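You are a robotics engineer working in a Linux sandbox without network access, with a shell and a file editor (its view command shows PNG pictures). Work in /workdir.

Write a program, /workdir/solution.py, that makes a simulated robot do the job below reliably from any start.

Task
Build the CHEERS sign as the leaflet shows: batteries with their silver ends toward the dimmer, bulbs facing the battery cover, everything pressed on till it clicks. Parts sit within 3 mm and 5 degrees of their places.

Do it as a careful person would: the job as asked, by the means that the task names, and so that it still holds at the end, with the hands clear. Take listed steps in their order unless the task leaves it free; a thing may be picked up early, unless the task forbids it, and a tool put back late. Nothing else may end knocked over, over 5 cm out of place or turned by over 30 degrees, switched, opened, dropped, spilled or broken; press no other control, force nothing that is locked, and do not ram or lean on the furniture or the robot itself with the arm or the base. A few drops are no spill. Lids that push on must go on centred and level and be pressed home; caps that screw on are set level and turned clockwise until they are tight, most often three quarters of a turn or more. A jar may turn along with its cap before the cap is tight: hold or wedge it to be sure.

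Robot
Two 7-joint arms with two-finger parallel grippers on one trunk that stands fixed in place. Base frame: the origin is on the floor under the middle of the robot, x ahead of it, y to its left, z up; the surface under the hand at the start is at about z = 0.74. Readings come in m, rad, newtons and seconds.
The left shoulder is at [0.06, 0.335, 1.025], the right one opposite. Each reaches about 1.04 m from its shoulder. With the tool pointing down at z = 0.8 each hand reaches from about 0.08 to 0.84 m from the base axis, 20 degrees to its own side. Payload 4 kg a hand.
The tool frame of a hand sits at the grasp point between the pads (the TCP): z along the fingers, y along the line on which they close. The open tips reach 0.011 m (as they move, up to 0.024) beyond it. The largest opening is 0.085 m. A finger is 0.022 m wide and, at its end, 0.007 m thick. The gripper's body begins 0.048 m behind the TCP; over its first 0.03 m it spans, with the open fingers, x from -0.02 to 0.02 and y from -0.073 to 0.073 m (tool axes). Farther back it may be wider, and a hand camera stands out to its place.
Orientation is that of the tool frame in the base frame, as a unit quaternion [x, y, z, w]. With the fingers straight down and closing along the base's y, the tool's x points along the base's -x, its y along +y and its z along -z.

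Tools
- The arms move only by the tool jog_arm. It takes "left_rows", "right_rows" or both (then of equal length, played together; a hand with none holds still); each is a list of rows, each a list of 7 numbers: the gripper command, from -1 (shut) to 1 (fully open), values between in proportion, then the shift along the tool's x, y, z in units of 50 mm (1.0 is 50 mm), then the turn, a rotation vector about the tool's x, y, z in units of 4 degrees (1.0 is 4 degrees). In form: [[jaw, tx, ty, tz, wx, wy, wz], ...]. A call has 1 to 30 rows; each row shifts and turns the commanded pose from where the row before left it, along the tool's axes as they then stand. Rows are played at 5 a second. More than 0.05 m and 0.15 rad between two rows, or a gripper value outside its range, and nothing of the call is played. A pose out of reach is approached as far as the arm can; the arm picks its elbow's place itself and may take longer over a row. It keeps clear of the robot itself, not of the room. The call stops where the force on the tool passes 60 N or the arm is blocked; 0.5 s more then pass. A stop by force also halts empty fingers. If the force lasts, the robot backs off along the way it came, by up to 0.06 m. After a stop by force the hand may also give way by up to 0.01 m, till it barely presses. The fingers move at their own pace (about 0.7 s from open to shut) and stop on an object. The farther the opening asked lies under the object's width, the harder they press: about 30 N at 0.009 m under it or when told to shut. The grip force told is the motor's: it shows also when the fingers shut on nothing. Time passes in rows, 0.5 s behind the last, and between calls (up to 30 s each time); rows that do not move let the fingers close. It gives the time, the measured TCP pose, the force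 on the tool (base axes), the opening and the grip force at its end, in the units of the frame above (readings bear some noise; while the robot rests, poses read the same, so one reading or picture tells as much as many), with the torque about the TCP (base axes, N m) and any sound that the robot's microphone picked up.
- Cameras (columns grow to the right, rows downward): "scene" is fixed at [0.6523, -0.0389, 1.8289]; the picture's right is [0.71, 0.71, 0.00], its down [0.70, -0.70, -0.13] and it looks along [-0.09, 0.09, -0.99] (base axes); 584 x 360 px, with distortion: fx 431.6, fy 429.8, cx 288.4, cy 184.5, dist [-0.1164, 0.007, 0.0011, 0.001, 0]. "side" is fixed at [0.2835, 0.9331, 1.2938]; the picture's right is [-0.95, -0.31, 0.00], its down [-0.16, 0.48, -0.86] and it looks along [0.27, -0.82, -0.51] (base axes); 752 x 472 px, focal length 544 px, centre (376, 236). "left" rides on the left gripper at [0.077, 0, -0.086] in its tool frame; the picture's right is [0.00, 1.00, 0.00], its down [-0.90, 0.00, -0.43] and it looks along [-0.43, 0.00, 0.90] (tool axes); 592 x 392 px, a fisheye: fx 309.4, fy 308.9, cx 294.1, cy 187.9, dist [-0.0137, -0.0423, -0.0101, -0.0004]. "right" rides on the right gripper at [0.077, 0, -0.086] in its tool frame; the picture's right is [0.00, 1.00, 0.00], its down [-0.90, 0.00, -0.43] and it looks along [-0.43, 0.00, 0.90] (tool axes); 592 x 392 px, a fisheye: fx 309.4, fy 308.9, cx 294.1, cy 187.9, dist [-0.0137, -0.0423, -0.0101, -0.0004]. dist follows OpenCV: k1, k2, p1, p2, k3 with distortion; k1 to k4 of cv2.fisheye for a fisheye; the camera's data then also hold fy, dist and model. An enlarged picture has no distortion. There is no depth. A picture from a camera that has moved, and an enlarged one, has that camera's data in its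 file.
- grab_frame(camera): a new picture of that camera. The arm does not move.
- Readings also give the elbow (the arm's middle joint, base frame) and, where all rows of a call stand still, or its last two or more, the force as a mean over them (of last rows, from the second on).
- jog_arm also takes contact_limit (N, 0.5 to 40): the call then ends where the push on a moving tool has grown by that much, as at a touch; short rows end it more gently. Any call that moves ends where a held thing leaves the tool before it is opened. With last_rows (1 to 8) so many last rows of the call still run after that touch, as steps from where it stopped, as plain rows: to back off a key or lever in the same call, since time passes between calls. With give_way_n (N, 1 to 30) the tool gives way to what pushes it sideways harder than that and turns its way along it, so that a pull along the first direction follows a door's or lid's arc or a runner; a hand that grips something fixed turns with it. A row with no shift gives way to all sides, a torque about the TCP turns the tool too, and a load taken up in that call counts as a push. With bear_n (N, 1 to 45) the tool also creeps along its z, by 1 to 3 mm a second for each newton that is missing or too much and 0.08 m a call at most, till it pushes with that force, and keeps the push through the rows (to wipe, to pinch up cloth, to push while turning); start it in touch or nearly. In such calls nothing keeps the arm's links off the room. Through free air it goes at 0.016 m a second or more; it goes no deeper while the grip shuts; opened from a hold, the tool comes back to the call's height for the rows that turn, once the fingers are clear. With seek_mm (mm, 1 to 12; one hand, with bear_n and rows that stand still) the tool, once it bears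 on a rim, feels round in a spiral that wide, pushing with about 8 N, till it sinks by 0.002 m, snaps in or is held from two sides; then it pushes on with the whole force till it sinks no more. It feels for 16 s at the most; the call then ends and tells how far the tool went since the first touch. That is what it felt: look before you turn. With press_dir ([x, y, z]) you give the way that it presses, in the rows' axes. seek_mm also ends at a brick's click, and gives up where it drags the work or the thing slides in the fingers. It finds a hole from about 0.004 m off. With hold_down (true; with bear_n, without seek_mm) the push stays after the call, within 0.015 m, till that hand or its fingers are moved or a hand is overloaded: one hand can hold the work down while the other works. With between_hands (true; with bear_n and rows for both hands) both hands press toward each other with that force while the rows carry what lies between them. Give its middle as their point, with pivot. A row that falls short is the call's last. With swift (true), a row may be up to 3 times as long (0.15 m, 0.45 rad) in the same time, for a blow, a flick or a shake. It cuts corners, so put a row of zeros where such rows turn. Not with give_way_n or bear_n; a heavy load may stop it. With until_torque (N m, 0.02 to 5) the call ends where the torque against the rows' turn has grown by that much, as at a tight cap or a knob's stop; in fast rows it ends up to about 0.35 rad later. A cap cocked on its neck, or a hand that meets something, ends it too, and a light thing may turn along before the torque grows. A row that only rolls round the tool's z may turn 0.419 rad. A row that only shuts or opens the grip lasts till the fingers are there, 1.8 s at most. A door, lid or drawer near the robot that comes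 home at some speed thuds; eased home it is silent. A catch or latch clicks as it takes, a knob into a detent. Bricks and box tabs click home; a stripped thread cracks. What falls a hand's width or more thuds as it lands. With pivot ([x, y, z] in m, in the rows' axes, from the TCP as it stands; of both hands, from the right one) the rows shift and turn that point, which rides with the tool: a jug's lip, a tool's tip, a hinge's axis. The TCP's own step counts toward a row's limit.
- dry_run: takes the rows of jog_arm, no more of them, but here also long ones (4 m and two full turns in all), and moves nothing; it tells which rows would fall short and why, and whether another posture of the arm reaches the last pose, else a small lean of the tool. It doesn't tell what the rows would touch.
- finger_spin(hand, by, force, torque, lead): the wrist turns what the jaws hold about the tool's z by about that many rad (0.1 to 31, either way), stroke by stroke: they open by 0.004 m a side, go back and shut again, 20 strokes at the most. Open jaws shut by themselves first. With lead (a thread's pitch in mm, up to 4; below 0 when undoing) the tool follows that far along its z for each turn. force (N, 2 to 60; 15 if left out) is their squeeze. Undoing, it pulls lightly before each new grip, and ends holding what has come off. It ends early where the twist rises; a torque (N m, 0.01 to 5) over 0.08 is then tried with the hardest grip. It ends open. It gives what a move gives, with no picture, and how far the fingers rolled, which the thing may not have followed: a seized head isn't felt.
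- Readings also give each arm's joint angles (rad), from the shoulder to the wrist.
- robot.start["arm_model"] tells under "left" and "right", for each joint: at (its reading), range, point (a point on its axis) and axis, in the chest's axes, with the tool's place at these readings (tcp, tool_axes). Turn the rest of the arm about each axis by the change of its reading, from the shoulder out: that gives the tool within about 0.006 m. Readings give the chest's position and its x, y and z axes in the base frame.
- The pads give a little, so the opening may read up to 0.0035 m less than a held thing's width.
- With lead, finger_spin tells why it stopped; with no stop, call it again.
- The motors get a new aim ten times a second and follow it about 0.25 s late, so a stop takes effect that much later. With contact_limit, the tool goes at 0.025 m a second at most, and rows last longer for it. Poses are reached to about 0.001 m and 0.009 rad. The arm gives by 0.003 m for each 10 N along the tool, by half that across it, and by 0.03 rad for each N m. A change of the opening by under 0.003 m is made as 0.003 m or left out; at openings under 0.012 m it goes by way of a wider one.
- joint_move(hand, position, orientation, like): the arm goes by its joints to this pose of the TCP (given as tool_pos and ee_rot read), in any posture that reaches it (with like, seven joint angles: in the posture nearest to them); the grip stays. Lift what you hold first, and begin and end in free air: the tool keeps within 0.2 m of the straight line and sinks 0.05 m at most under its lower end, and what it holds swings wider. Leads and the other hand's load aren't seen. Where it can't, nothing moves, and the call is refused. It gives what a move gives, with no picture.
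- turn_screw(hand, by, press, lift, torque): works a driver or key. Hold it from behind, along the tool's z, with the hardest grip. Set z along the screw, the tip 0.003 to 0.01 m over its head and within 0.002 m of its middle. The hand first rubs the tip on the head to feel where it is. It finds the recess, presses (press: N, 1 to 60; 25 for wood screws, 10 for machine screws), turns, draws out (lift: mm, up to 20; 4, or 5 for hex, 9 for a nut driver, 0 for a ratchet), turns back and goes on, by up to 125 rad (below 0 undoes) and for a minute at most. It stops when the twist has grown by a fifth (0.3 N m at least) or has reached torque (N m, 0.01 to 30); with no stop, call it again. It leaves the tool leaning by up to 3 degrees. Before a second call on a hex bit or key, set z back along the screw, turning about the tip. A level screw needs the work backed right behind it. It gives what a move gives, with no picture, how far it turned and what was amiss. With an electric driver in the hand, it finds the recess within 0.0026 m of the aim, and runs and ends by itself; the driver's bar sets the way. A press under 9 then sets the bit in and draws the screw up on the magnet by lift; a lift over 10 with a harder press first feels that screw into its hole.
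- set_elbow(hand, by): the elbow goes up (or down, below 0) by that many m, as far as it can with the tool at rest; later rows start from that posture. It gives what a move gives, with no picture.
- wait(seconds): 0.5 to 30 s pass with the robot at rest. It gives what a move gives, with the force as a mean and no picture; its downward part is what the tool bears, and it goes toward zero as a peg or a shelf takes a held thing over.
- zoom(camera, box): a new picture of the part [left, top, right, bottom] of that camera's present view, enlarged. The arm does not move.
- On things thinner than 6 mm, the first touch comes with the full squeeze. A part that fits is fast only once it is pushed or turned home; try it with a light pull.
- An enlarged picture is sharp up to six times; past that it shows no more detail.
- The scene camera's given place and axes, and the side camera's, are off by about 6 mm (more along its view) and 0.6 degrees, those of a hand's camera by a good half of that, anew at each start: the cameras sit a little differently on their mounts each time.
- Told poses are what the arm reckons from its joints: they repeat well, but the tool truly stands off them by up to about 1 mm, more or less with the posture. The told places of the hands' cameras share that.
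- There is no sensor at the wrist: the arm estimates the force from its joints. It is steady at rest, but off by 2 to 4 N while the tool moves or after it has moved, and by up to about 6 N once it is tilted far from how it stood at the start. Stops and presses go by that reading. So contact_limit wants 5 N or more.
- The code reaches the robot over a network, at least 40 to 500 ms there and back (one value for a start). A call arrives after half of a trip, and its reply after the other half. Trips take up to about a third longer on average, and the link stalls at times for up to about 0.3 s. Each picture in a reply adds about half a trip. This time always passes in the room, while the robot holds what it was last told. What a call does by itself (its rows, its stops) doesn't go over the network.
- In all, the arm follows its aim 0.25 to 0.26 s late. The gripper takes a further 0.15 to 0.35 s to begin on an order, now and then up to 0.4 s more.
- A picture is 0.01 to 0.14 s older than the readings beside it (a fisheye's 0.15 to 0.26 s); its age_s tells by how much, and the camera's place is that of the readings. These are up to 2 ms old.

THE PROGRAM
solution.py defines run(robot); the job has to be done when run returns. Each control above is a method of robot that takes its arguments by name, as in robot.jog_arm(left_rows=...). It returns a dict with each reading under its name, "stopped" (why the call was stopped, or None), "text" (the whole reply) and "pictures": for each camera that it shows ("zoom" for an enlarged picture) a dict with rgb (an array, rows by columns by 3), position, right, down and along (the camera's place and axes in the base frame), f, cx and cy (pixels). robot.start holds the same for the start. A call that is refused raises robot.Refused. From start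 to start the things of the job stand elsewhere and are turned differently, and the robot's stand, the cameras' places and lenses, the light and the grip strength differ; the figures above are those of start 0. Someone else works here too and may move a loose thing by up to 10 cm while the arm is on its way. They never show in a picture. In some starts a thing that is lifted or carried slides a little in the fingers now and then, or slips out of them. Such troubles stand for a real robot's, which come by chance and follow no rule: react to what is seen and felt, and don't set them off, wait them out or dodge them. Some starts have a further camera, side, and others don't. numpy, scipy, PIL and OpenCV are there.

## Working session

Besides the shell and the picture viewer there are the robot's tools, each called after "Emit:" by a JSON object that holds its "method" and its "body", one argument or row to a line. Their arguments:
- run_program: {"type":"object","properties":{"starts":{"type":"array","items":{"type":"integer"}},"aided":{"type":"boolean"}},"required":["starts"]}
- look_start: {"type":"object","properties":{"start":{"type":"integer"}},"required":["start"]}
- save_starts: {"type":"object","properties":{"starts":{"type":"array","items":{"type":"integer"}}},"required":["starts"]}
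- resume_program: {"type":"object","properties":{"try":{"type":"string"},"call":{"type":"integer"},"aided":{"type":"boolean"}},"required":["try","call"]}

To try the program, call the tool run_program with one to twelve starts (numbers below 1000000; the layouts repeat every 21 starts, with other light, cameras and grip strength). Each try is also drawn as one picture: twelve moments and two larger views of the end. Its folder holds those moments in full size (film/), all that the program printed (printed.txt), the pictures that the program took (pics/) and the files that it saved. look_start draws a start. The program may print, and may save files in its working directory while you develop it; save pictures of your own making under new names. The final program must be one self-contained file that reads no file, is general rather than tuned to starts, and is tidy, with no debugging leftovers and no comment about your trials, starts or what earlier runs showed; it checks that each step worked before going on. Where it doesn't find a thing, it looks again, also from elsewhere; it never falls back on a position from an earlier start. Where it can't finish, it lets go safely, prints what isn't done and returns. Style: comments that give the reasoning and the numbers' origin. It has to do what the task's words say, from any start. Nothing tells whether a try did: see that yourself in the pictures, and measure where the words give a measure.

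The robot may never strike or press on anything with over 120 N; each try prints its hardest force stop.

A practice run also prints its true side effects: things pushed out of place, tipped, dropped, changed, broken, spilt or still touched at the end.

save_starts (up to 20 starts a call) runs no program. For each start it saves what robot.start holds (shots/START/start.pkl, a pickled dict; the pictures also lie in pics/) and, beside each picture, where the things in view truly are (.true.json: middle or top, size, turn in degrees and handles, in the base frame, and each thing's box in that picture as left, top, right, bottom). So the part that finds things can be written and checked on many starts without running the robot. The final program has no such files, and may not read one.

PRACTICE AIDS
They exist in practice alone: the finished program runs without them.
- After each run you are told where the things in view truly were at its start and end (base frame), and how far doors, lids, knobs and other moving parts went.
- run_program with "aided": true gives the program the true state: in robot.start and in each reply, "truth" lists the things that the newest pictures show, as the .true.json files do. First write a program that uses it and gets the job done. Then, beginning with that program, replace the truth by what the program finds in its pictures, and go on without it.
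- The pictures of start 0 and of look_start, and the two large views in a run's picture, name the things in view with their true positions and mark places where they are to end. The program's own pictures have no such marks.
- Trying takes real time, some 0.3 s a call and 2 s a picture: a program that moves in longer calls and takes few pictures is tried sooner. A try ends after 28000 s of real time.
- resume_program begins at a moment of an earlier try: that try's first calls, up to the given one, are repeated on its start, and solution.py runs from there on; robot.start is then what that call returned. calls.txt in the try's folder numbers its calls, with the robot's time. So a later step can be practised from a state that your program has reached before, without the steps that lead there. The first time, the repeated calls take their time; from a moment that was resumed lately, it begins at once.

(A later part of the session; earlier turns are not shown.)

View /workdir/v/sheet0.png

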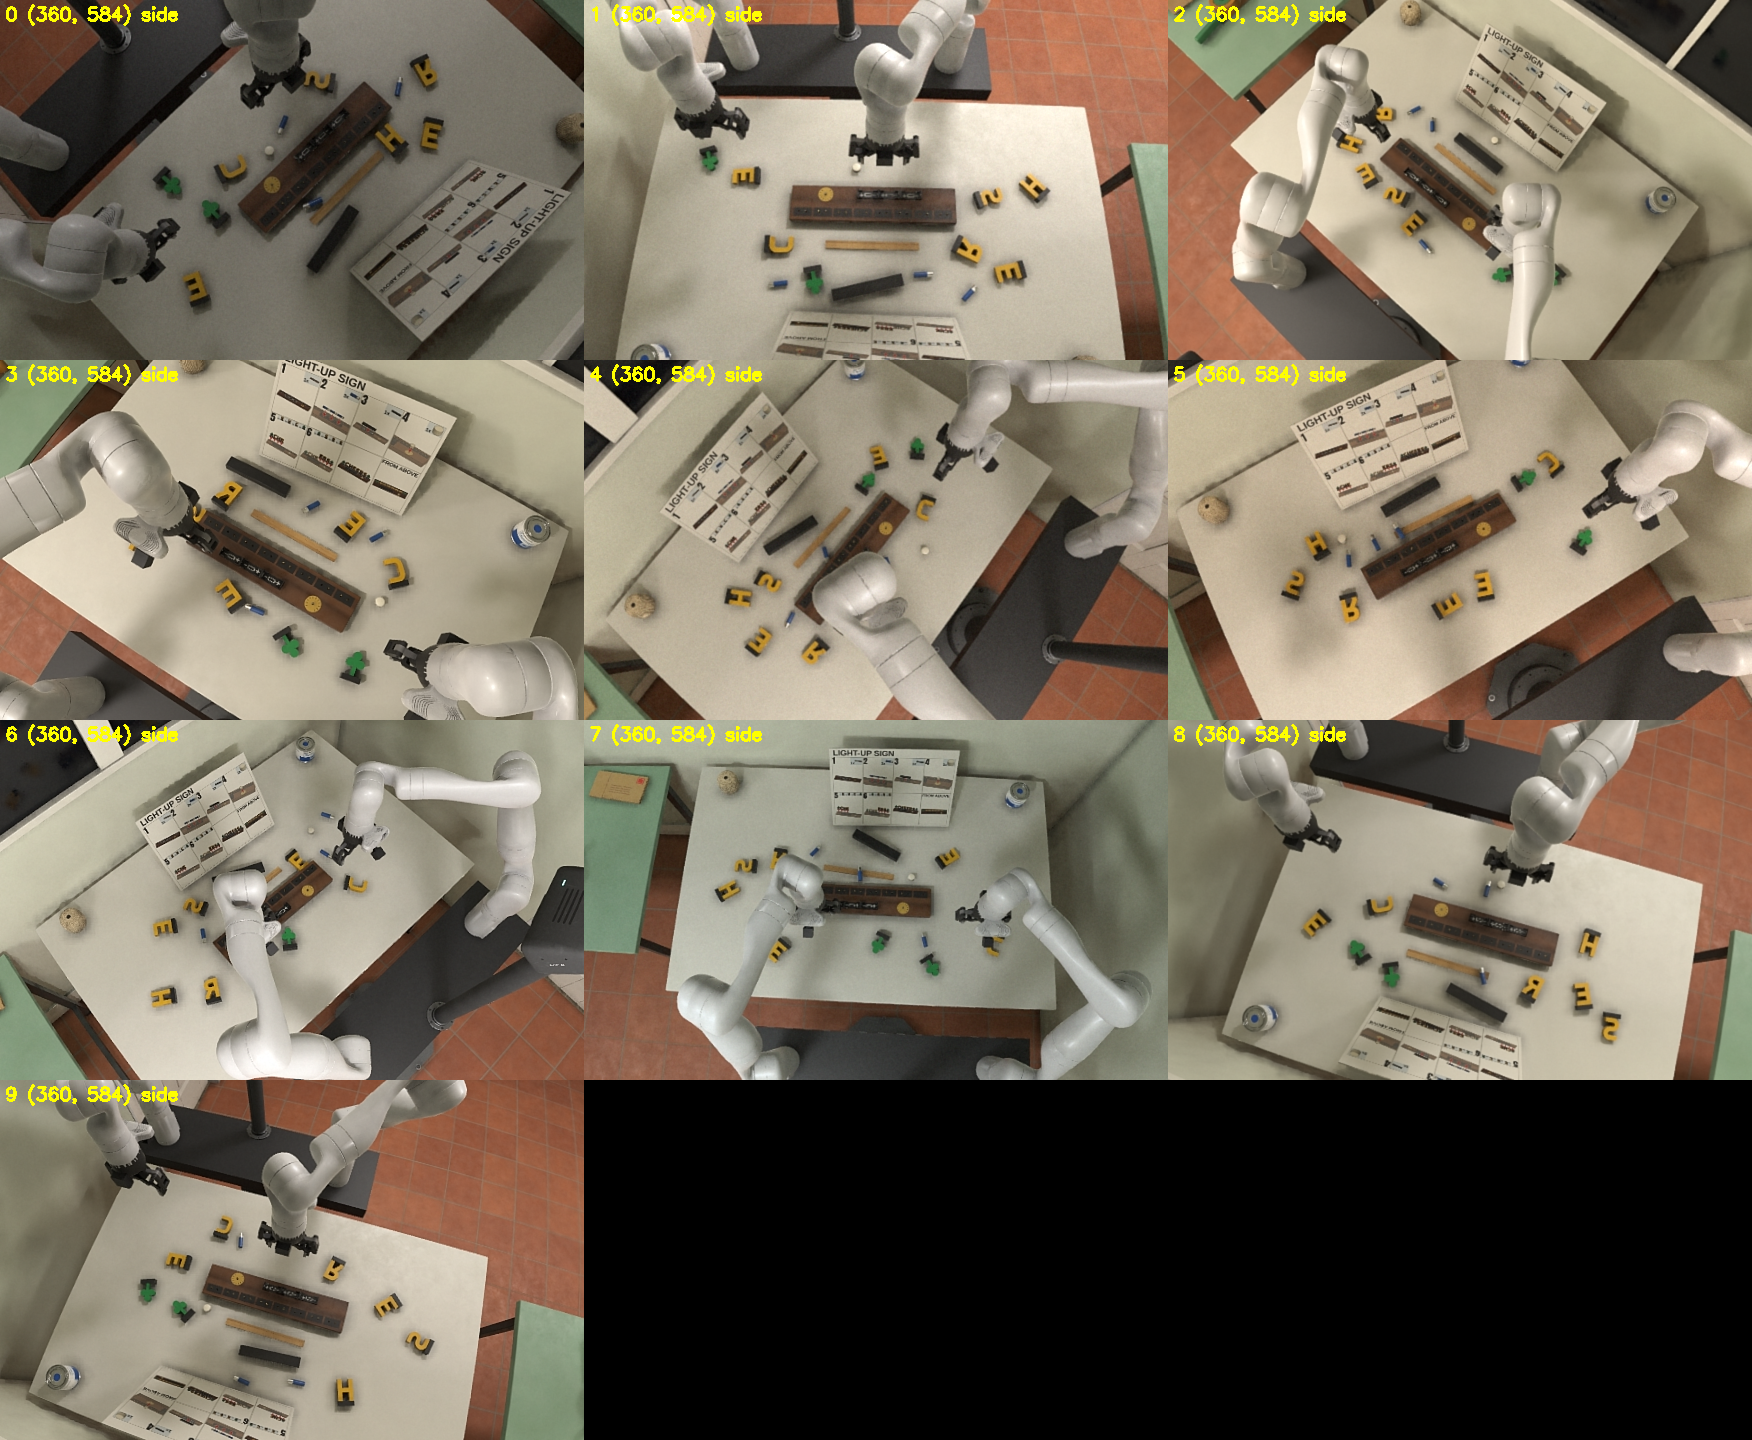

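View /workdir/v/sheet1.png

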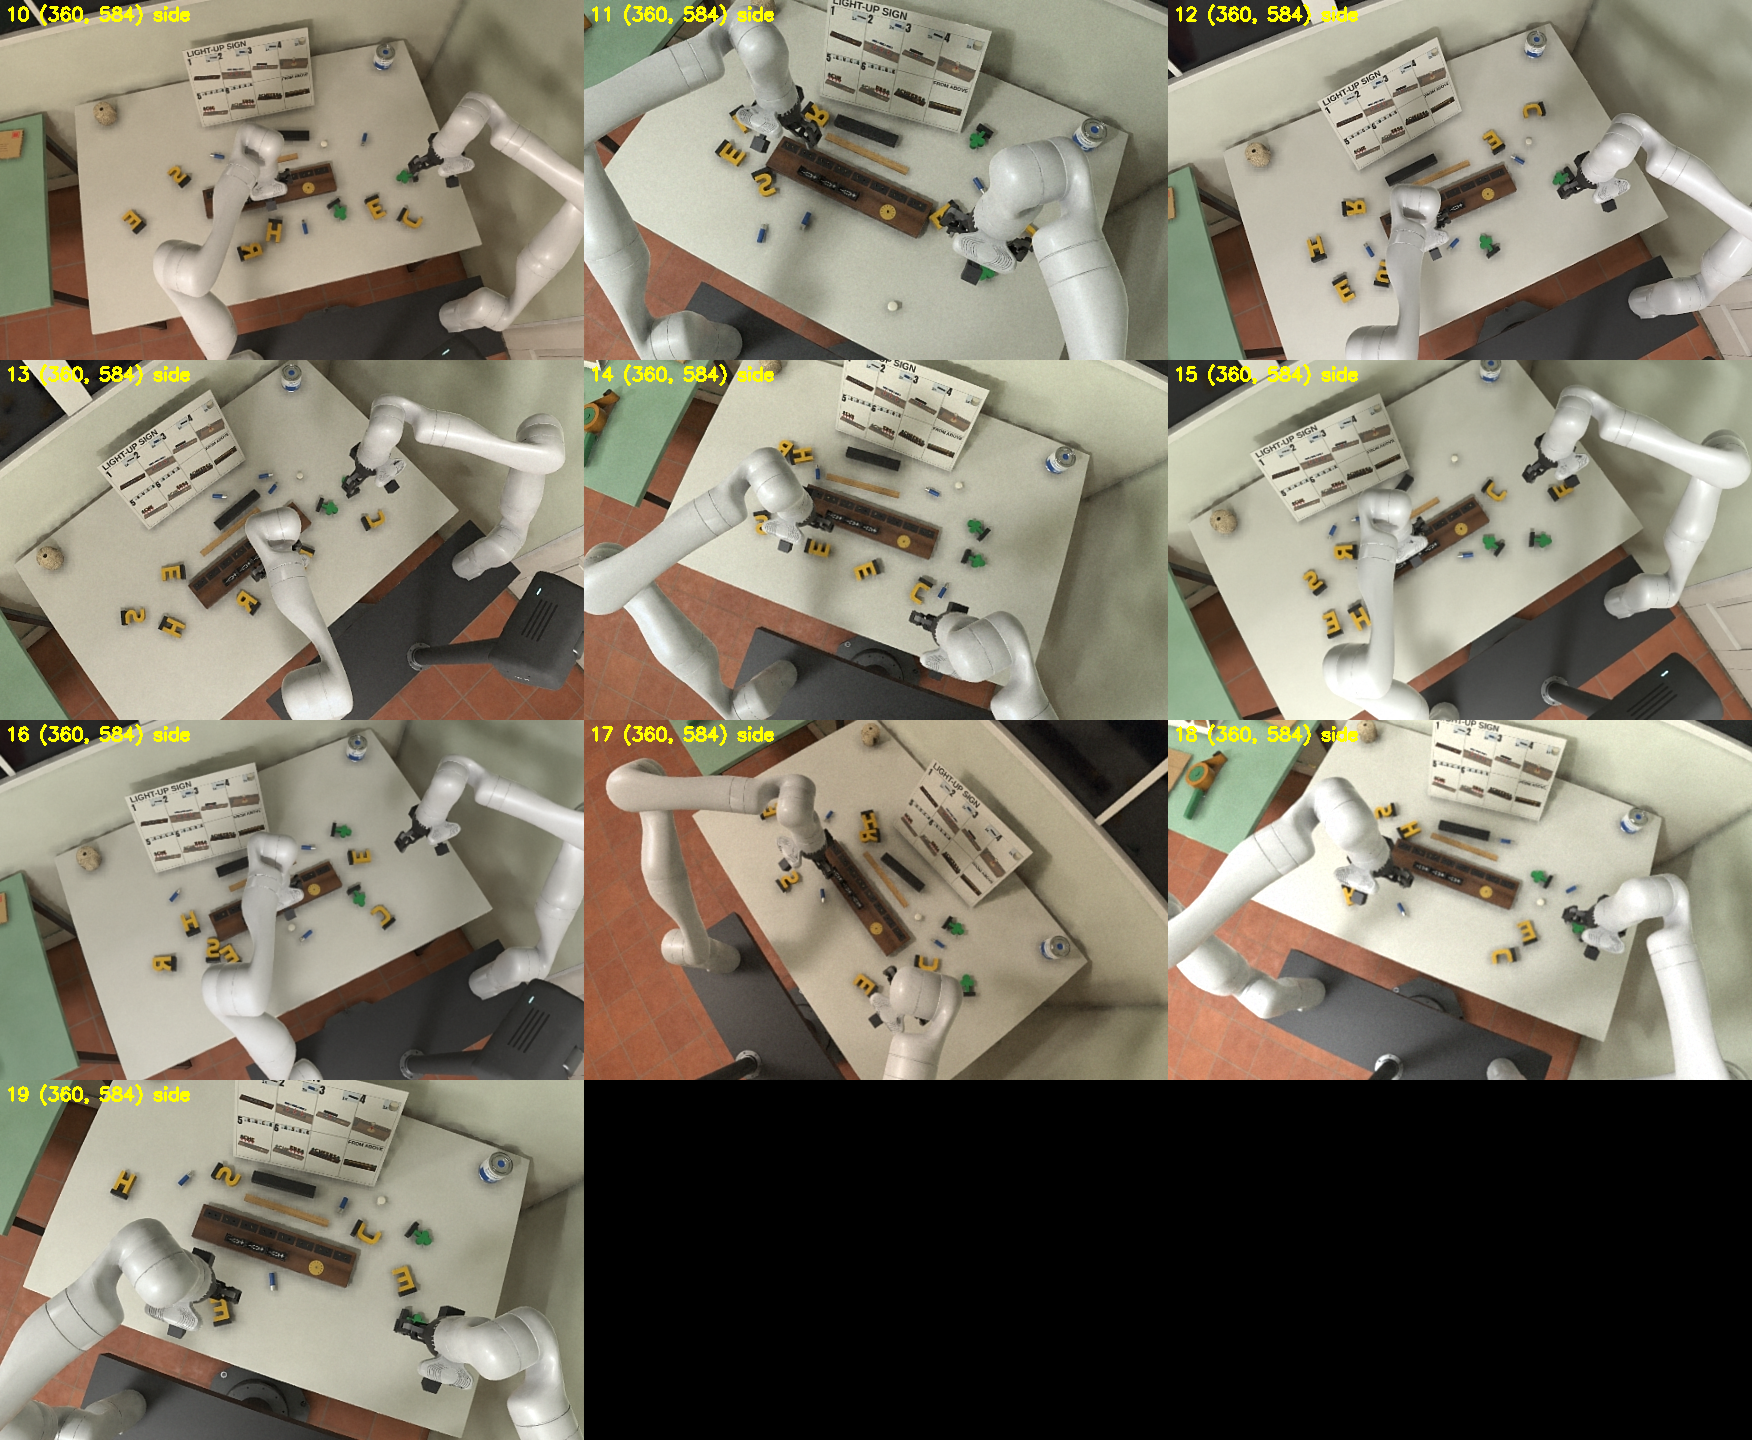

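```bash
cd /workdir; cat > solution.py <<'EOF'
import numpy as np, cv2, pickle
from scipy.spatial.transform import Rotation as Rot

class Arm:
    def __init__(s, robot, side, st):
        s.r=robot; s.side=side
        s.p=np.array(st[side+'_tool_pos']); s.R=Rot.from_quat(st[side+'_ee_rot']).as_matrix(); s.jaw=1
    def rows(s,p,R,step=0.04,ast=0.12):
        rv=Rot.from_matrix(s.R.T@R).as_rotvec()
        n=int(max(1,np.ceil(np.linalg.norm(p-s.p)/step),np.ceil(np.linalg.norm(rv)/ast)))
        rows=[];Rc=s.R.copy()
        for i in range(n):
            d=Rc.T@((p-s.p)/n)
            rows.append([s.jaw,*(d/0.05),*(rv/n/np.radians(4))])
            Rc=Rc@Rot.from_rotvec(rv/n).as_matrix()
        return [[float(x) for x in r] for r in rows]
    def go(s,p,R):
        p=np.array(p,float)
        rows=s.rows(p,R)
        while rows:
            o=s.r.jog_arm(**{s.side+'_rows':rows[:30]}); rows=rows[30:]
        s.p=p;s.R=R
        print(o['text'], list(o['pictures']))
        return o
def down(yaw=0,pitch=0):
    return Rot.from_euler('z',yaw,degrees=True).as_matrix()@Rot.from_euler('y',pitch,degrees=True).as_matrix()@np.diag([-1.,1,-1])
def save(n,o,c):
    cv2.imwrite(n+'.png',o['pictures'][c]['rgb'][:,:,::-1])
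    print(n,{k:(v.shape if k=='rgb' else v) for k,v in o['pictures'][c].items()})
def run(robot):
    st=robot.start
    L=Arm(robot,'left',st)
    L.go([0.66,0.15,1.0],down(0,-35))
    save('leaf',robot.grab_frame(camera='left'),'left')
    for i,b in enumerate([[100,20,300,150],[290,20,490,150],[100,130,300,260],[290,130,490,260]]):
        save(f'leafz{i}',robot.zoom(camera='left',box=b),'zoom')
    save('sidez',robot.zoom(camera='side',box=[0,70,290,320]),'zoom')
    L.go([0.56,0.15,0.88],down(0,0))
    save('base',robot.grab_frame(camera='left'),'left')
    save('basez',robot.zoom(camera='left',box=[150,50,450,250]),'zoom')
EOF
```

```text
(no output)
```

Emit:
{"method": "run_program", "body": {
  "starts": [0],
  "aided": true
}}

```text
start 0: the program ran to its end; ended at 5 s after 10 calls; force stops 0; side effects: none; picture: runs/002_start0/film.png
truly, at the start (base frame, m): battery middle [0.633, 0.06, 0.747], turned -111.0 degrees; battery middle [0.577, 0.435, 0.747], turned 123.0 degrees; battery middle [0.438, 0.148, 0.747], turned -66.0 degrees; battery cover middle [0.729, 0.032, 0.751], turned 100.0 degrees; dimmer knob middle [0.463, 0.076, 0.749], turned 169.0 degrees; shamrock middle [0.475, -0.129, 0.751], turned -91.0 degrees; c letter middle [0.428, -0.022, 0.751], turned 163.0 degrees; h letter middle [0.661, 0.315, 0.751], turned -93.0 degrees; e letter middle [0.721, 0.402, 0.751], turned 33.0 degrees; e letter middle [0.58, -0.291, 0.751], turned -113.0 degrees; r letter middle [0.596, 0.516, 0.751], turned 72.0 degrees; s letter middle [0.423, 0.298, 0.751], turned -56.0 degrees; shamrock middle [0.345, -0.157, 0.751], turned 93.0 degrees; sign base middle [0.555, 0.15, 0.762], turned -90.0 degrees; cell rest middle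 [0.665, 0.15, 0.743], turned -90.0 degrees
truly, at the end (base frame, m): battery middle [0.633, 0.06, 0.747], turned -111.0 degrees; battery middle [0.577, 0.435, 0.747], turned 123.0 degrees; battery middle [0.438, 0.148, 0.747], turned -66.0 degrees; battery cover middle [0.729, 0.032, 0.751], turned 100.0 degrees; dimmer knob middle [0.463, 0.076, 0.749], turned 169.0 degrees; shamrock middle [0.475, -0.129, 0.751], turned -91.0 degrees; c letter middle [0.428, -0.022, 0.751], turned 163.0 degrees; h letter middle [0.661, 0.315, 0.751], turned -93.0 degrees; e letter middle [0.721, 0.402, 0.751], turned 33.0 degrees; e letter middle [0.58, -0.291, 0.751], turned -113.0 degrees; r letter middle [0.596, 0.516, 0.751], turned 72.0 degrees; s letter middle [0.423, 0.298, 0.751], turned -56.0 degrees; shamrock middle [0.345, -0.157, 0.751], turned 93.0 degrees; sign base middle [0.555, 0.15, 0.762], turned -90.0 degrees; cell rest middle [0.665, 0.15, 0.743], turned -90.0 degrees; leaflet middle [0.921, 0.21, 0.873], turned -93.0 degrees
'f': 654.8, 'cx': 577.8, 'cy': 586.7, 'age_s': 0.157, 'rgb': (592, 592, 3)}
leafz1 {'position': array([0.548 , 0.1474, 1.0273]), 'right': array([-0.0024,  1.    , -0.0069]), 'down': array([0.4963, 0.0072, 0.8682]), 'along': array([ 0.8682, -0.0013, -0.4963]), 'f': 649.9, 'cx': 9.5, 'cy': 585.7, 'age_s': 0.158, 'rgb': (592, 592, 3)}
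leafz2 {'position': array([0.5479, 0.1474, 1.0273]), 'right': array([-0.0023,  1.    , -0.0069]), 'down': array([0.496 , 0.0071, 0.8683]), 'along': array([ 0.8684, -0.0013, -0.496 ]), 'f': 760.6, 'cx': 577.0, 'cy': 273.9, 'age_s': 0.172, 'rgb': (592, 592, 3)}
leafz3 {'position': array([0.5479, 0.1474, 1.0274]), 'right': array([-0.0023,  1.    , -0.0069]), 'down': array([0.4959, 0.0071, 0.8684]), 'along': array([ 0.8685, -0.0013, -0.4959]), 'f': 756.7, 'cx': 10.1, 'cy': 273.8, 'age_s': 0.163, 'rgb': (592, 592, 3)}
sidez {'position': array([0.2835, 0.9331, 1.2938]), 'right': array([-0.9499, -0.3126,  0.    ]), 'down': array([-0.1593,  0.484 , -0.8605]), 'along': array([ 0.269 , -0.8174, -0.5095]), 'f': 1027.4, 'cx': 709.9, 'cy': 313.4, 'age_s': 0.14, 'rgb': (472, 752, 3)}
time_s: 4.7
left_tool_pos: [0.5594, 0.1496, 0.881]
left_ee_rot: [0.001, 1.0, 0.0, 0.001]
left_wrist_force: [0.9, 2.2, -0.2]
left_moment: [-0.21, 0.09, -0.03]
left_width: 0.0851
left_finger_force: 0.0
left_joint angles: [-0.01, 0.771, -0.644, 1.428, 0.487, 1.103, 2.424]
left_elbow: [0.3499, 0.3399, 1.329]
right_tool_pos: [0.4868, -0.2419, 0.9937]
right_ee_rot: [0.0, 1.0, 0.0, 0.0]
right_wrist_force: [1.0, -0.7, 0.0]
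right_moment: [0.11, 0.15, 0.01]
right_width: 0.0851
right_finger_force: 0.1
right_joint angles: [-0.447, 0.546, -1.026, 1.58, 0.482, 1.29, 2.491]
right_elbow: [0.249, -0.4298, 1.387]
left joints allow a turn about the tool's z of: [1.047, -6.283]
chest position: [0.0002, -0.0001, 1.0249]
chest axes: [[1.0, 0.0, 0.0], [0.0, 1.0, 0.0], [0.0, 0.0, 1.0]] []
base {'position': array([0.483 , 0.1482, 0.9674]), 'right': array([-3.0e-04,  1.0e+00, -2.5e-03]), 'down': array([0.9024, 0.0013, 0.4311]), 'along': array([ 0.4311, -0.0022, -0.9024]), 'f': 309.4, 'cx': 294.1, 'cy': 187.9, 'fy': 308.9, 'dist': array([-0.0137, -0.0423, -0.0101, -0.0004]), 'model': 'fisheye', 'age_s': 0.156, 'rgb': (392, 592, 3)}
basez {'position': array([0.4831, 0.1482, 0.9673]), 'right': array([-6.0e-04,  1.0e+00, -2.4e-03]), 'down': array([0.9026, 0.0015, 0.4307]), 'along': array([ 0.4307, -0.0019, -0.9026]), 'f': 508.2, 'cx': 281.3, 'cy': 376.0, 'age_s': 0.161, 'rgb': (592, 592, 3)}
```

```bash
cd /workdir; ls -R runs/002_start0; cat runs/002_start0/calls.txt; cd runs/002_start0; python3 -c "
import cv2,numpy as np
a=[cv2.imread(f'leafz{i}.png') for i in range(4)]
cv2.imwrite('/workdir/v/leaf.png',np.vstack([np.hstack(a[:2]),np.hstack(a[2:])]))"
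```

```text
runs/002_start0:
base.png
basez.png
calls.txt
film
film.png
leaf.png
leafz0.png
leafz1.png
leafz2.png
leafz3.png
pics
printed.txt
sidez.png
solution.py

runs/002_start0/film:
00_0s.png
01_0s.png
02_0s.png
03_0s.png
04_0s.png
05_0s.png
06_5s.png
07_5s.png
08_5s.png
09_5s.png
10_5s.png
11_5s.png

runs/002_start0/pics:
000_left.json
000_left.png
000_right.json
000_right.png
000_scene.json
000_scene.png
000_side.json
000_side.png
002_left.json
002_left.png
003_zoom.json
003_zoom.png
004_zoom.json
004_zoom.png
005_zoom.json
005_zoom.png
006_zoom.json
006_zoom.png
007_zoom.json
007_zoom.png
009_left.json
009_left.png
010_zoom.json
010_zoom.png
1 1.8 s jog_arm
2 1.9 s grab_frame
3 2.1 s zoom
4 2.3 s zoom
5 2.5 s zoom
6 2.6 s zoom
7 2.8 s zoom
8 4.7 s jog_arm
9 4.8 s grab_frame
10 5.0 s zoom
```

View /workdir/v/leaf.png

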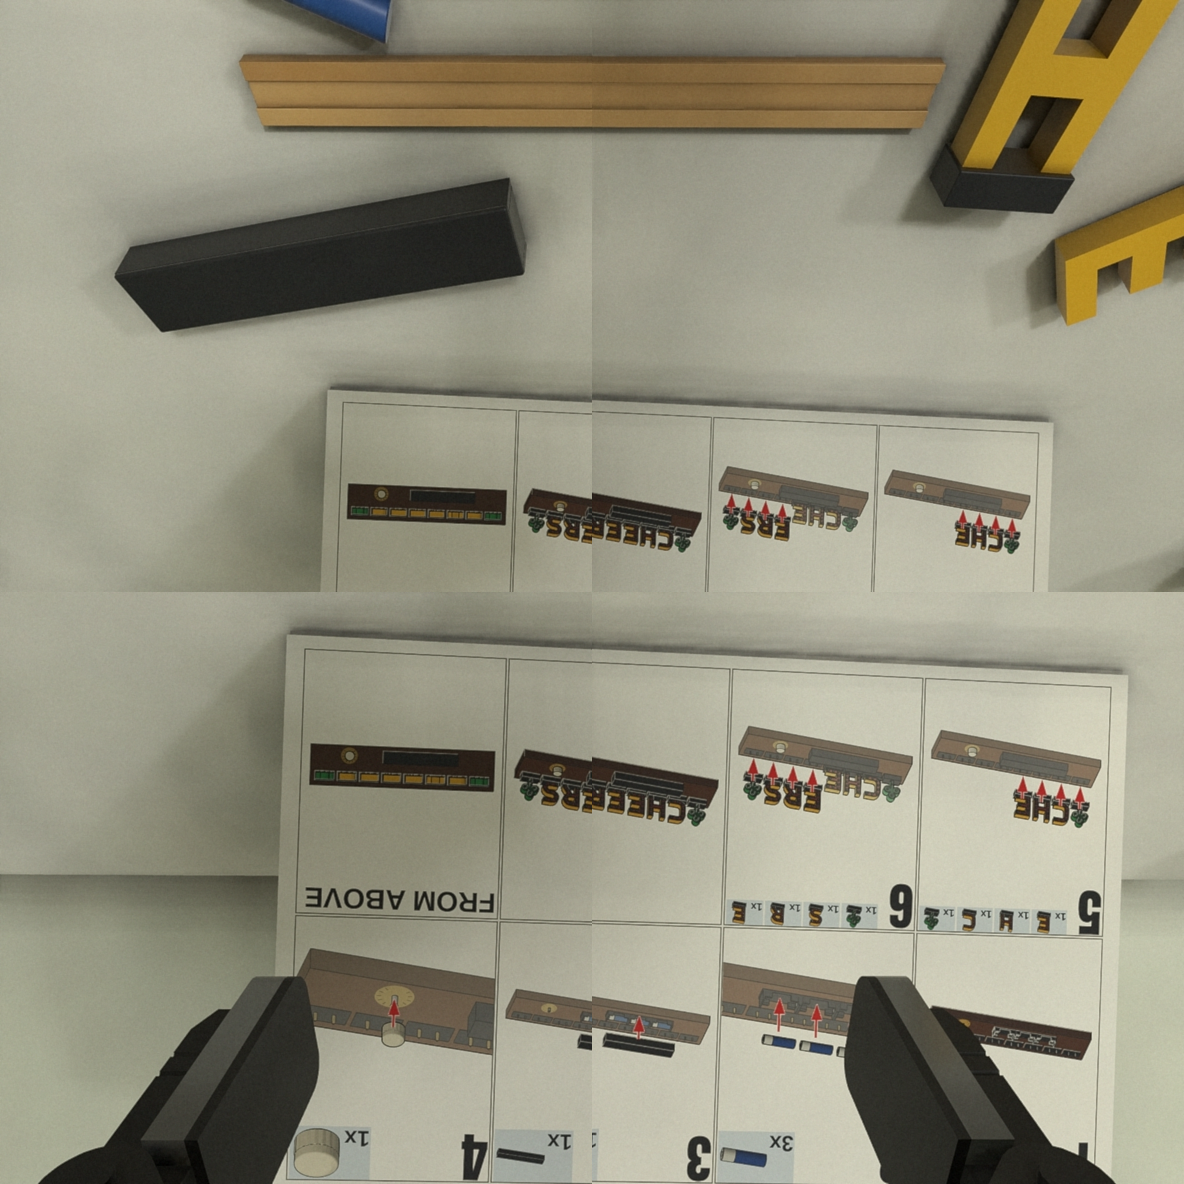

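View /workdir/runs/002_start0/film.png

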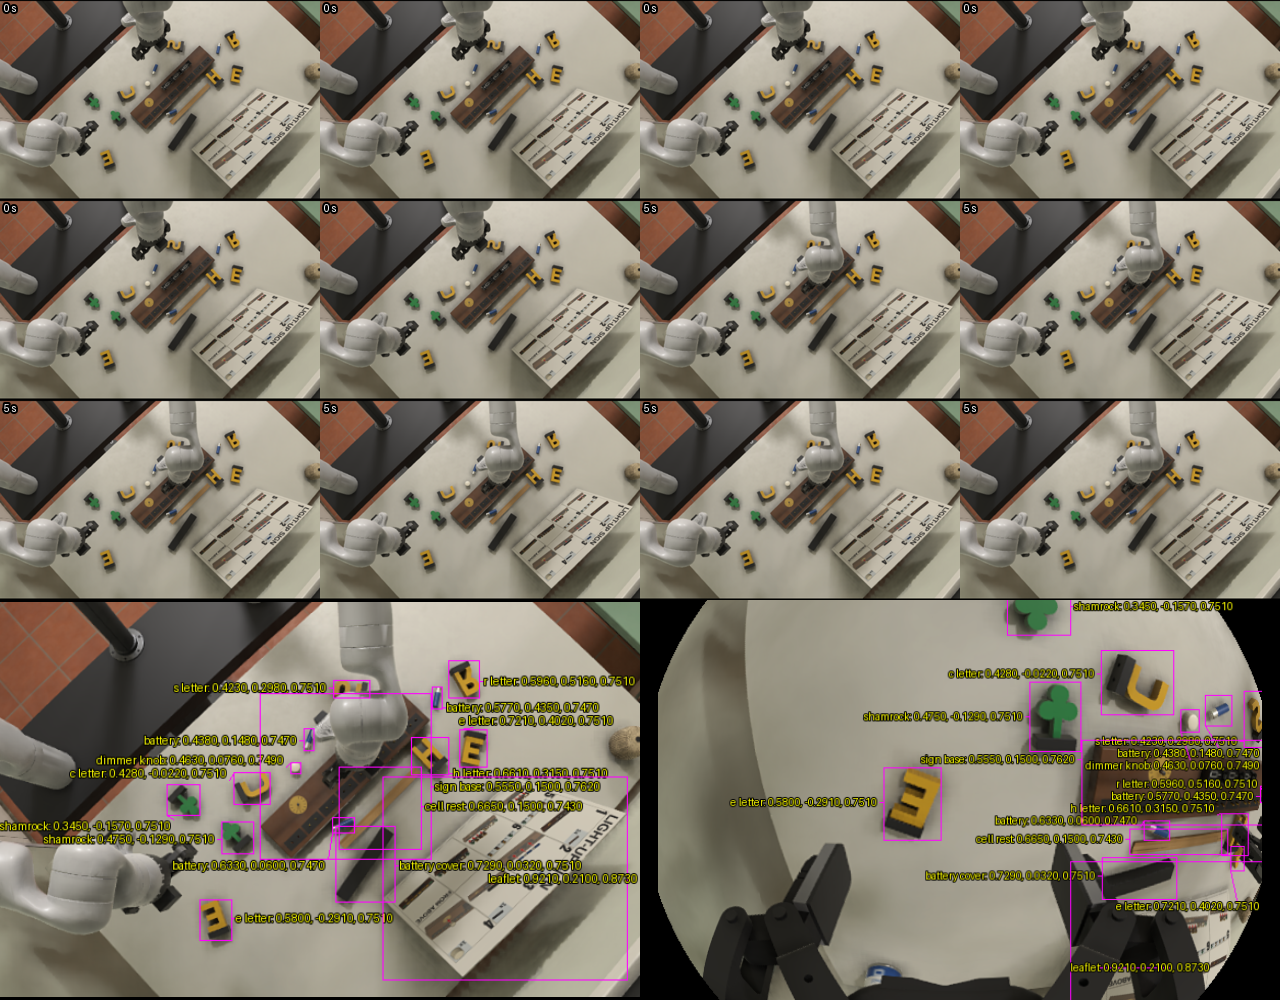

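```bash
cd /workdir; cat > lib0.py <<'EOF'
import numpy as np, cv2, pickle
from scipy.spatial.transform import Rotation as Rot

class Arm:
    def __init__(s, robot, side, st):
        s.r=robot; s.side=side
        s.p=np.array(st[side+'_tool_pos']); s.R=Rot.from_quat(st[side+'_ee_rot']).as_matrix(); s.jaw=1
    def rows(s,p,R,step=0.04,ast=0.12):
        rv=Rot.from_matrix(s.R.T@R).as_rotvec()
        n=int(max(1,np.ceil(np.linalg.norm(p-s.p)/step),np.ceil(np.linalg.norm(rv)/ast)))
        rows=[];Rc=s.R.copy()
        for i in range(n):
            d=Rc.T@((p-s.p)/n)
            rows.append([s.jaw,*(d/0.05),*(rv/n/np.radians(4))])
            Rc=Rc@Rot.from_rotvec(rv/n).as_matrix()
        return [[float(x) for x in r] for r in rows]
    def go(s,p,R,step=0.04,**kw):
        p=np.array(p,float)
        rows=s.rows(p,R,step)+[[s.jaw,0,0,0,0,0,0]]*2
        while rows:
            o=s.r.jog_arm(**{s.side+'_rows':rows[:30]},**kw); rows=rows[30:]
        s.p=p;s.R=R
        e=Rot.from_matrix(R.T@Rot.from_quat(o[s.side+'_ee_rot']).as_matrix()).as_rotvec()
        print('go',p,'err',np.round((np.array(o[s.side+'_tool_pos'])-p)*1000,1),np.round(np.degrees(e),2),o['stopped'],o[s.side+'_wrist_force'],o[s.side+'_width'])
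        return o
def down(yaw=0,pitch=0):
    return Rot.from_euler('z',yaw,degrees=True).as_matrix()@Rot.from_euler('y',pitch,degrees=True).as_matrix()@np.diag([-1.,1,-1])
def save(n,o,c):
    cv2.imwrite(n+'.png',o['pictures'][c]['rgb'][:,:,::-1])
    pickle.dump(o,open(n+'.pkl','wb'))
def project(c,P):
    d=np.atleast_2d(P)-c['position']
    x,y,z=d@c['right'],d@c['down'],d@c['along']
    if c.get('model')=='fisheye':
        r=np.hypot(x,y); th=np.arctan2(r,z); k=c['dist']
        td=th*(1+k[0]*th**2+k[1]*th**4+k[2]*th**6+k[3]*th**8)
        s=td/np.maximum(r,1e-9); x,y=x*s,y*s
    else:
        x,y=x/z,y/z
        if c.get('model')=='radial':
            k=c['dist']; r2=x*x+y*y; s=1+k[0]*r2+k[1]*r2**2+k[4]*r2**3
            x,y=x*s+2*k[2]*x*y+k[3]*(r2+2*x*x),y*s+k[2]*(r2+2*y*y)+2*k[3]*x*y
    return np.stack([c['f']*x+c['cx'],c.get('fy',c['f'])*y+c['cy']],-1)
def zoom_at(robot,cam,c,P,half,name):
    u,v=project(c,np.array(P))[0]
    H,W=c['rgb'].shape[:2]
    b=[int(max(0,u-half)),int(max(0,v-half)),int(min(W,u+half)),int(min(H,v+half))]
    o=robot.zoom(camera=cam,box=b); save(name,o,'zoom'); return o
EOF
cat lib0.py > solution.py; cat >> solution.py <<'EOF'
def run(robot):
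    st=robot.start
    L=Arm(robot,'left',st)
    L.go([0.70,0.21,1.03],down(0,-35))
    o=robot.grab_frame(camera='left'); save('leaf',o,'left'); c=o['pictures']['left']
    k=0
    L.go([0.74,0.21,1.12],down(0,-35))
    o=robot.grab_frame(camera='left'); save('leaf2',o,'left'); c=o['pictures']['left']
    for (x,z) in [(0.945,0.905),(0.875,0.805)]:
        for y in [0.36,0.26,0.16,0.06]:
            zoom_at(robot,'left',c,[x,y,z],50,f'leafz{k}'); k+=1
    L.go([0.58,0.18,0.84],down(0,0))
    o=robot.grab_frame(camera='left'); save('base',o,'left'); c=o['pictures']['left']
    zoom_at(robot,'left',c,[0.535,0.18,0.77],70,'b0')
    zoom_at(robot,'left',c,[0.535,0.24,0.77],70,'b1')
    zoom_at(robot,'left',c,[0.585,0.18,0.77],70,'b2')
    L.go([0.58,0.02,0.84],down(0,0))
    o=robot.grab_frame(camera='left'); save('base2',o,'left'); c=o['pictures']['left']
    zoom_at(robot,'left',c,[0.535,0.02,0.77],70,'b3')
    zoom_at(robot,'left',c,[0.463,0.076,0.75],50,'b4')
    L.go([0.50,0.18,0.86],down(0,-30))
    o=robot.grab_frame(camera='left'); save('base3',o,'left'); c=o['pictures']['left']
    zoom_at(robot,'left',c,[0.535,0.18,0.77],70,'b5')
    zoom_at(robot,'left',c,[0.535,0.02,0.77],70,'b6')
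    zoom_at(robot,'left',c,[0.438,0.148,0.75],70,'b7')
    c=st['pictures']['side']
    zoom_at(robot,'side',c,[0.596,0.516,0.751],50,'b8')
EOF
cat > mont.py <<'EOF'
import sys,cv2,numpy as np
out,cols,w=sys.argv[1],int(sys.argv[2]),int(sys.argv[3])
ims=[]
for f in sys.argv[4:]:
    rot=f.endswith('@'); f=f.rstrip('@')
    im=cv2.imread(f)
    if rot: im=im[::-1,::-1]
    im=cv2.resize(im,(w,int(im.shape[0]*w/im.shape[1])),interpolation=cv2.INTER_AREA if im.shape[1]>w else cv2.INTER_CUBIC)
    cv2.putText(im,f.split('/')[-1][:-4],(3,14),0,0.45,(0,255,255),1)
    ims.append(im)
h=max(i.shape[0] for i in ims)
ims=[np.pad(i,((0,h-i.shape[0]),(0,0),(0,0))) for i in ims]
while len(ims)%cols: ims.append(np.zeros_like(ims[0]))
cv2.imwrite(out,np.vstack([np.hstack(ims[r:r+cols]) for r in range(0,len(ims),cols)]))
EOF
```

```text
(no output)
```

Emit:
{"method": "run_program", "body": {
  "starts": [0],
  "aided": true
}}

```text
start 0: the program ran to its end; ended at 15 s after 27 calls; force stops 0; side effects: none; picture: runs/003_start0/film.png
truly, at the start (base frame, m): battery middle [0.633, 0.06, 0.747], turned -111.0 degrees; battery middle [0.577, 0.435, 0.747], turned 123.0 degrees; battery middle [0.438, 0.148, 0.747], turned -66.0 degrees; battery cover middle [0.729, 0.032, 0.751], turned 100.0 degrees; dimmer knob middle [0.463, 0.076, 0.749], turned 169.0 degrees; shamrock middle [0.475, -0.129, 0.751], turned -91.0 degrees; c letter middle [0.428, -0.022, 0.751], turned 163.0 degrees; h letter middle [0.661, 0.315, 0.751], turned -93.0 degrees; e letter middle [0.721, 0.402, 0.751], turned 33.0 degrees; e letter middle [0.58, -0.291, 0.751], turned -113.0 degrees; r letter middle [0.596, 0.516, 0.751], turned 72.0 degrees; s letter middle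 [0.423, 0.298, 0.751], turned -56.0 degrees; shamrock middle [0.345, -0.157, 0.751], turned 93.0 degrees; sign base middle [0.555, 0.15, 0.762], turned -90.0 degrees; cell rest middle [0.665, 0.15, 0.743], turned -90.0 degrees
truly, at the end (base frame, m): battery middle [0.633, 0.06, 0.747], turned -111.0 degrees; battery middle [0.577, 0.435, 0.747], turned 123.0 degrees; battery middle [0.438, 0.148, 0.747], turned -66.0 degrees; battery cover middle [0.729, 0.032, 0.751], turned 100.0 degrees; dimmer knob middle [0.463, 0.076, 0.749], turned 169.0 degrees; shamrock middle [0.475, -0.129, 0.751], turned -91.0 degrees; c letter middle [0.428, -0.022, 0.751], turned 163.0 degrees; h letter middle [0.661, 0.315, 0.751], turned -93.0 degrees; e letter middle [0.721, 0.402, 0.751], turned 33.0 degrees; e letter middle [0.58, -0.291, 0.751], turned -113.0 degrees; r letter middle [0.596, 0.516, 0.751], turned 72.0 degrees; s letter middle [0.423, 0.298, 0.751], turned -56.0 degrees; shamrock middle [0.345, -0.157, 0.751], turned 93.0 degrees; sign base middle [0.555, 0.15, 0.762], turned -90.0 degrees; cell rest middle [0.665, 0.15, 0.743], turned -90.0 degrees; leaflet middle [0.921, 0.21, 0.873], turned -93.0 degrees
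go [0.7  0.21 1.03] err [ 0.2 -0.6 -0.1] [0.1  0.09 0.33] None [-2.6, 0.3, 0.4] 0.0851
go [0.74 0.21 1.12] err [0.  0.1 0. ] [0.1  0.09 0.33] None [-1.3, 0.2, -2.1] 0.0851
go [0.58 0.18 0.84] err [ 0.1 -0.1 -0.2] [-0.11  0.11 -0.11] None [-0.4, 2.0, 1.0] 0.0851
go [0.58 0.02 0.84] err [-0.3  0.1 -0.2] [-0.11  0.11 -0.11] None [0.5, 1.8, 1.9] 0.0851
go [0.5  0.18 0.86] err [-0.2  0.2  0. ] [0.06 0.45 0.22] None [-0.8, 0.4, -0.5] 0.0851
```

```bash
cd /workdir; R=runs/003_start0; python3 mont.py v/a.png 4 480 $(for i in 0 1 2 3 4 5 6 7; do echo $R/leafz$i.png@; done); python3 mont.py v/b.png 3 592 $R/b?.png
```

```text
(no output)
```

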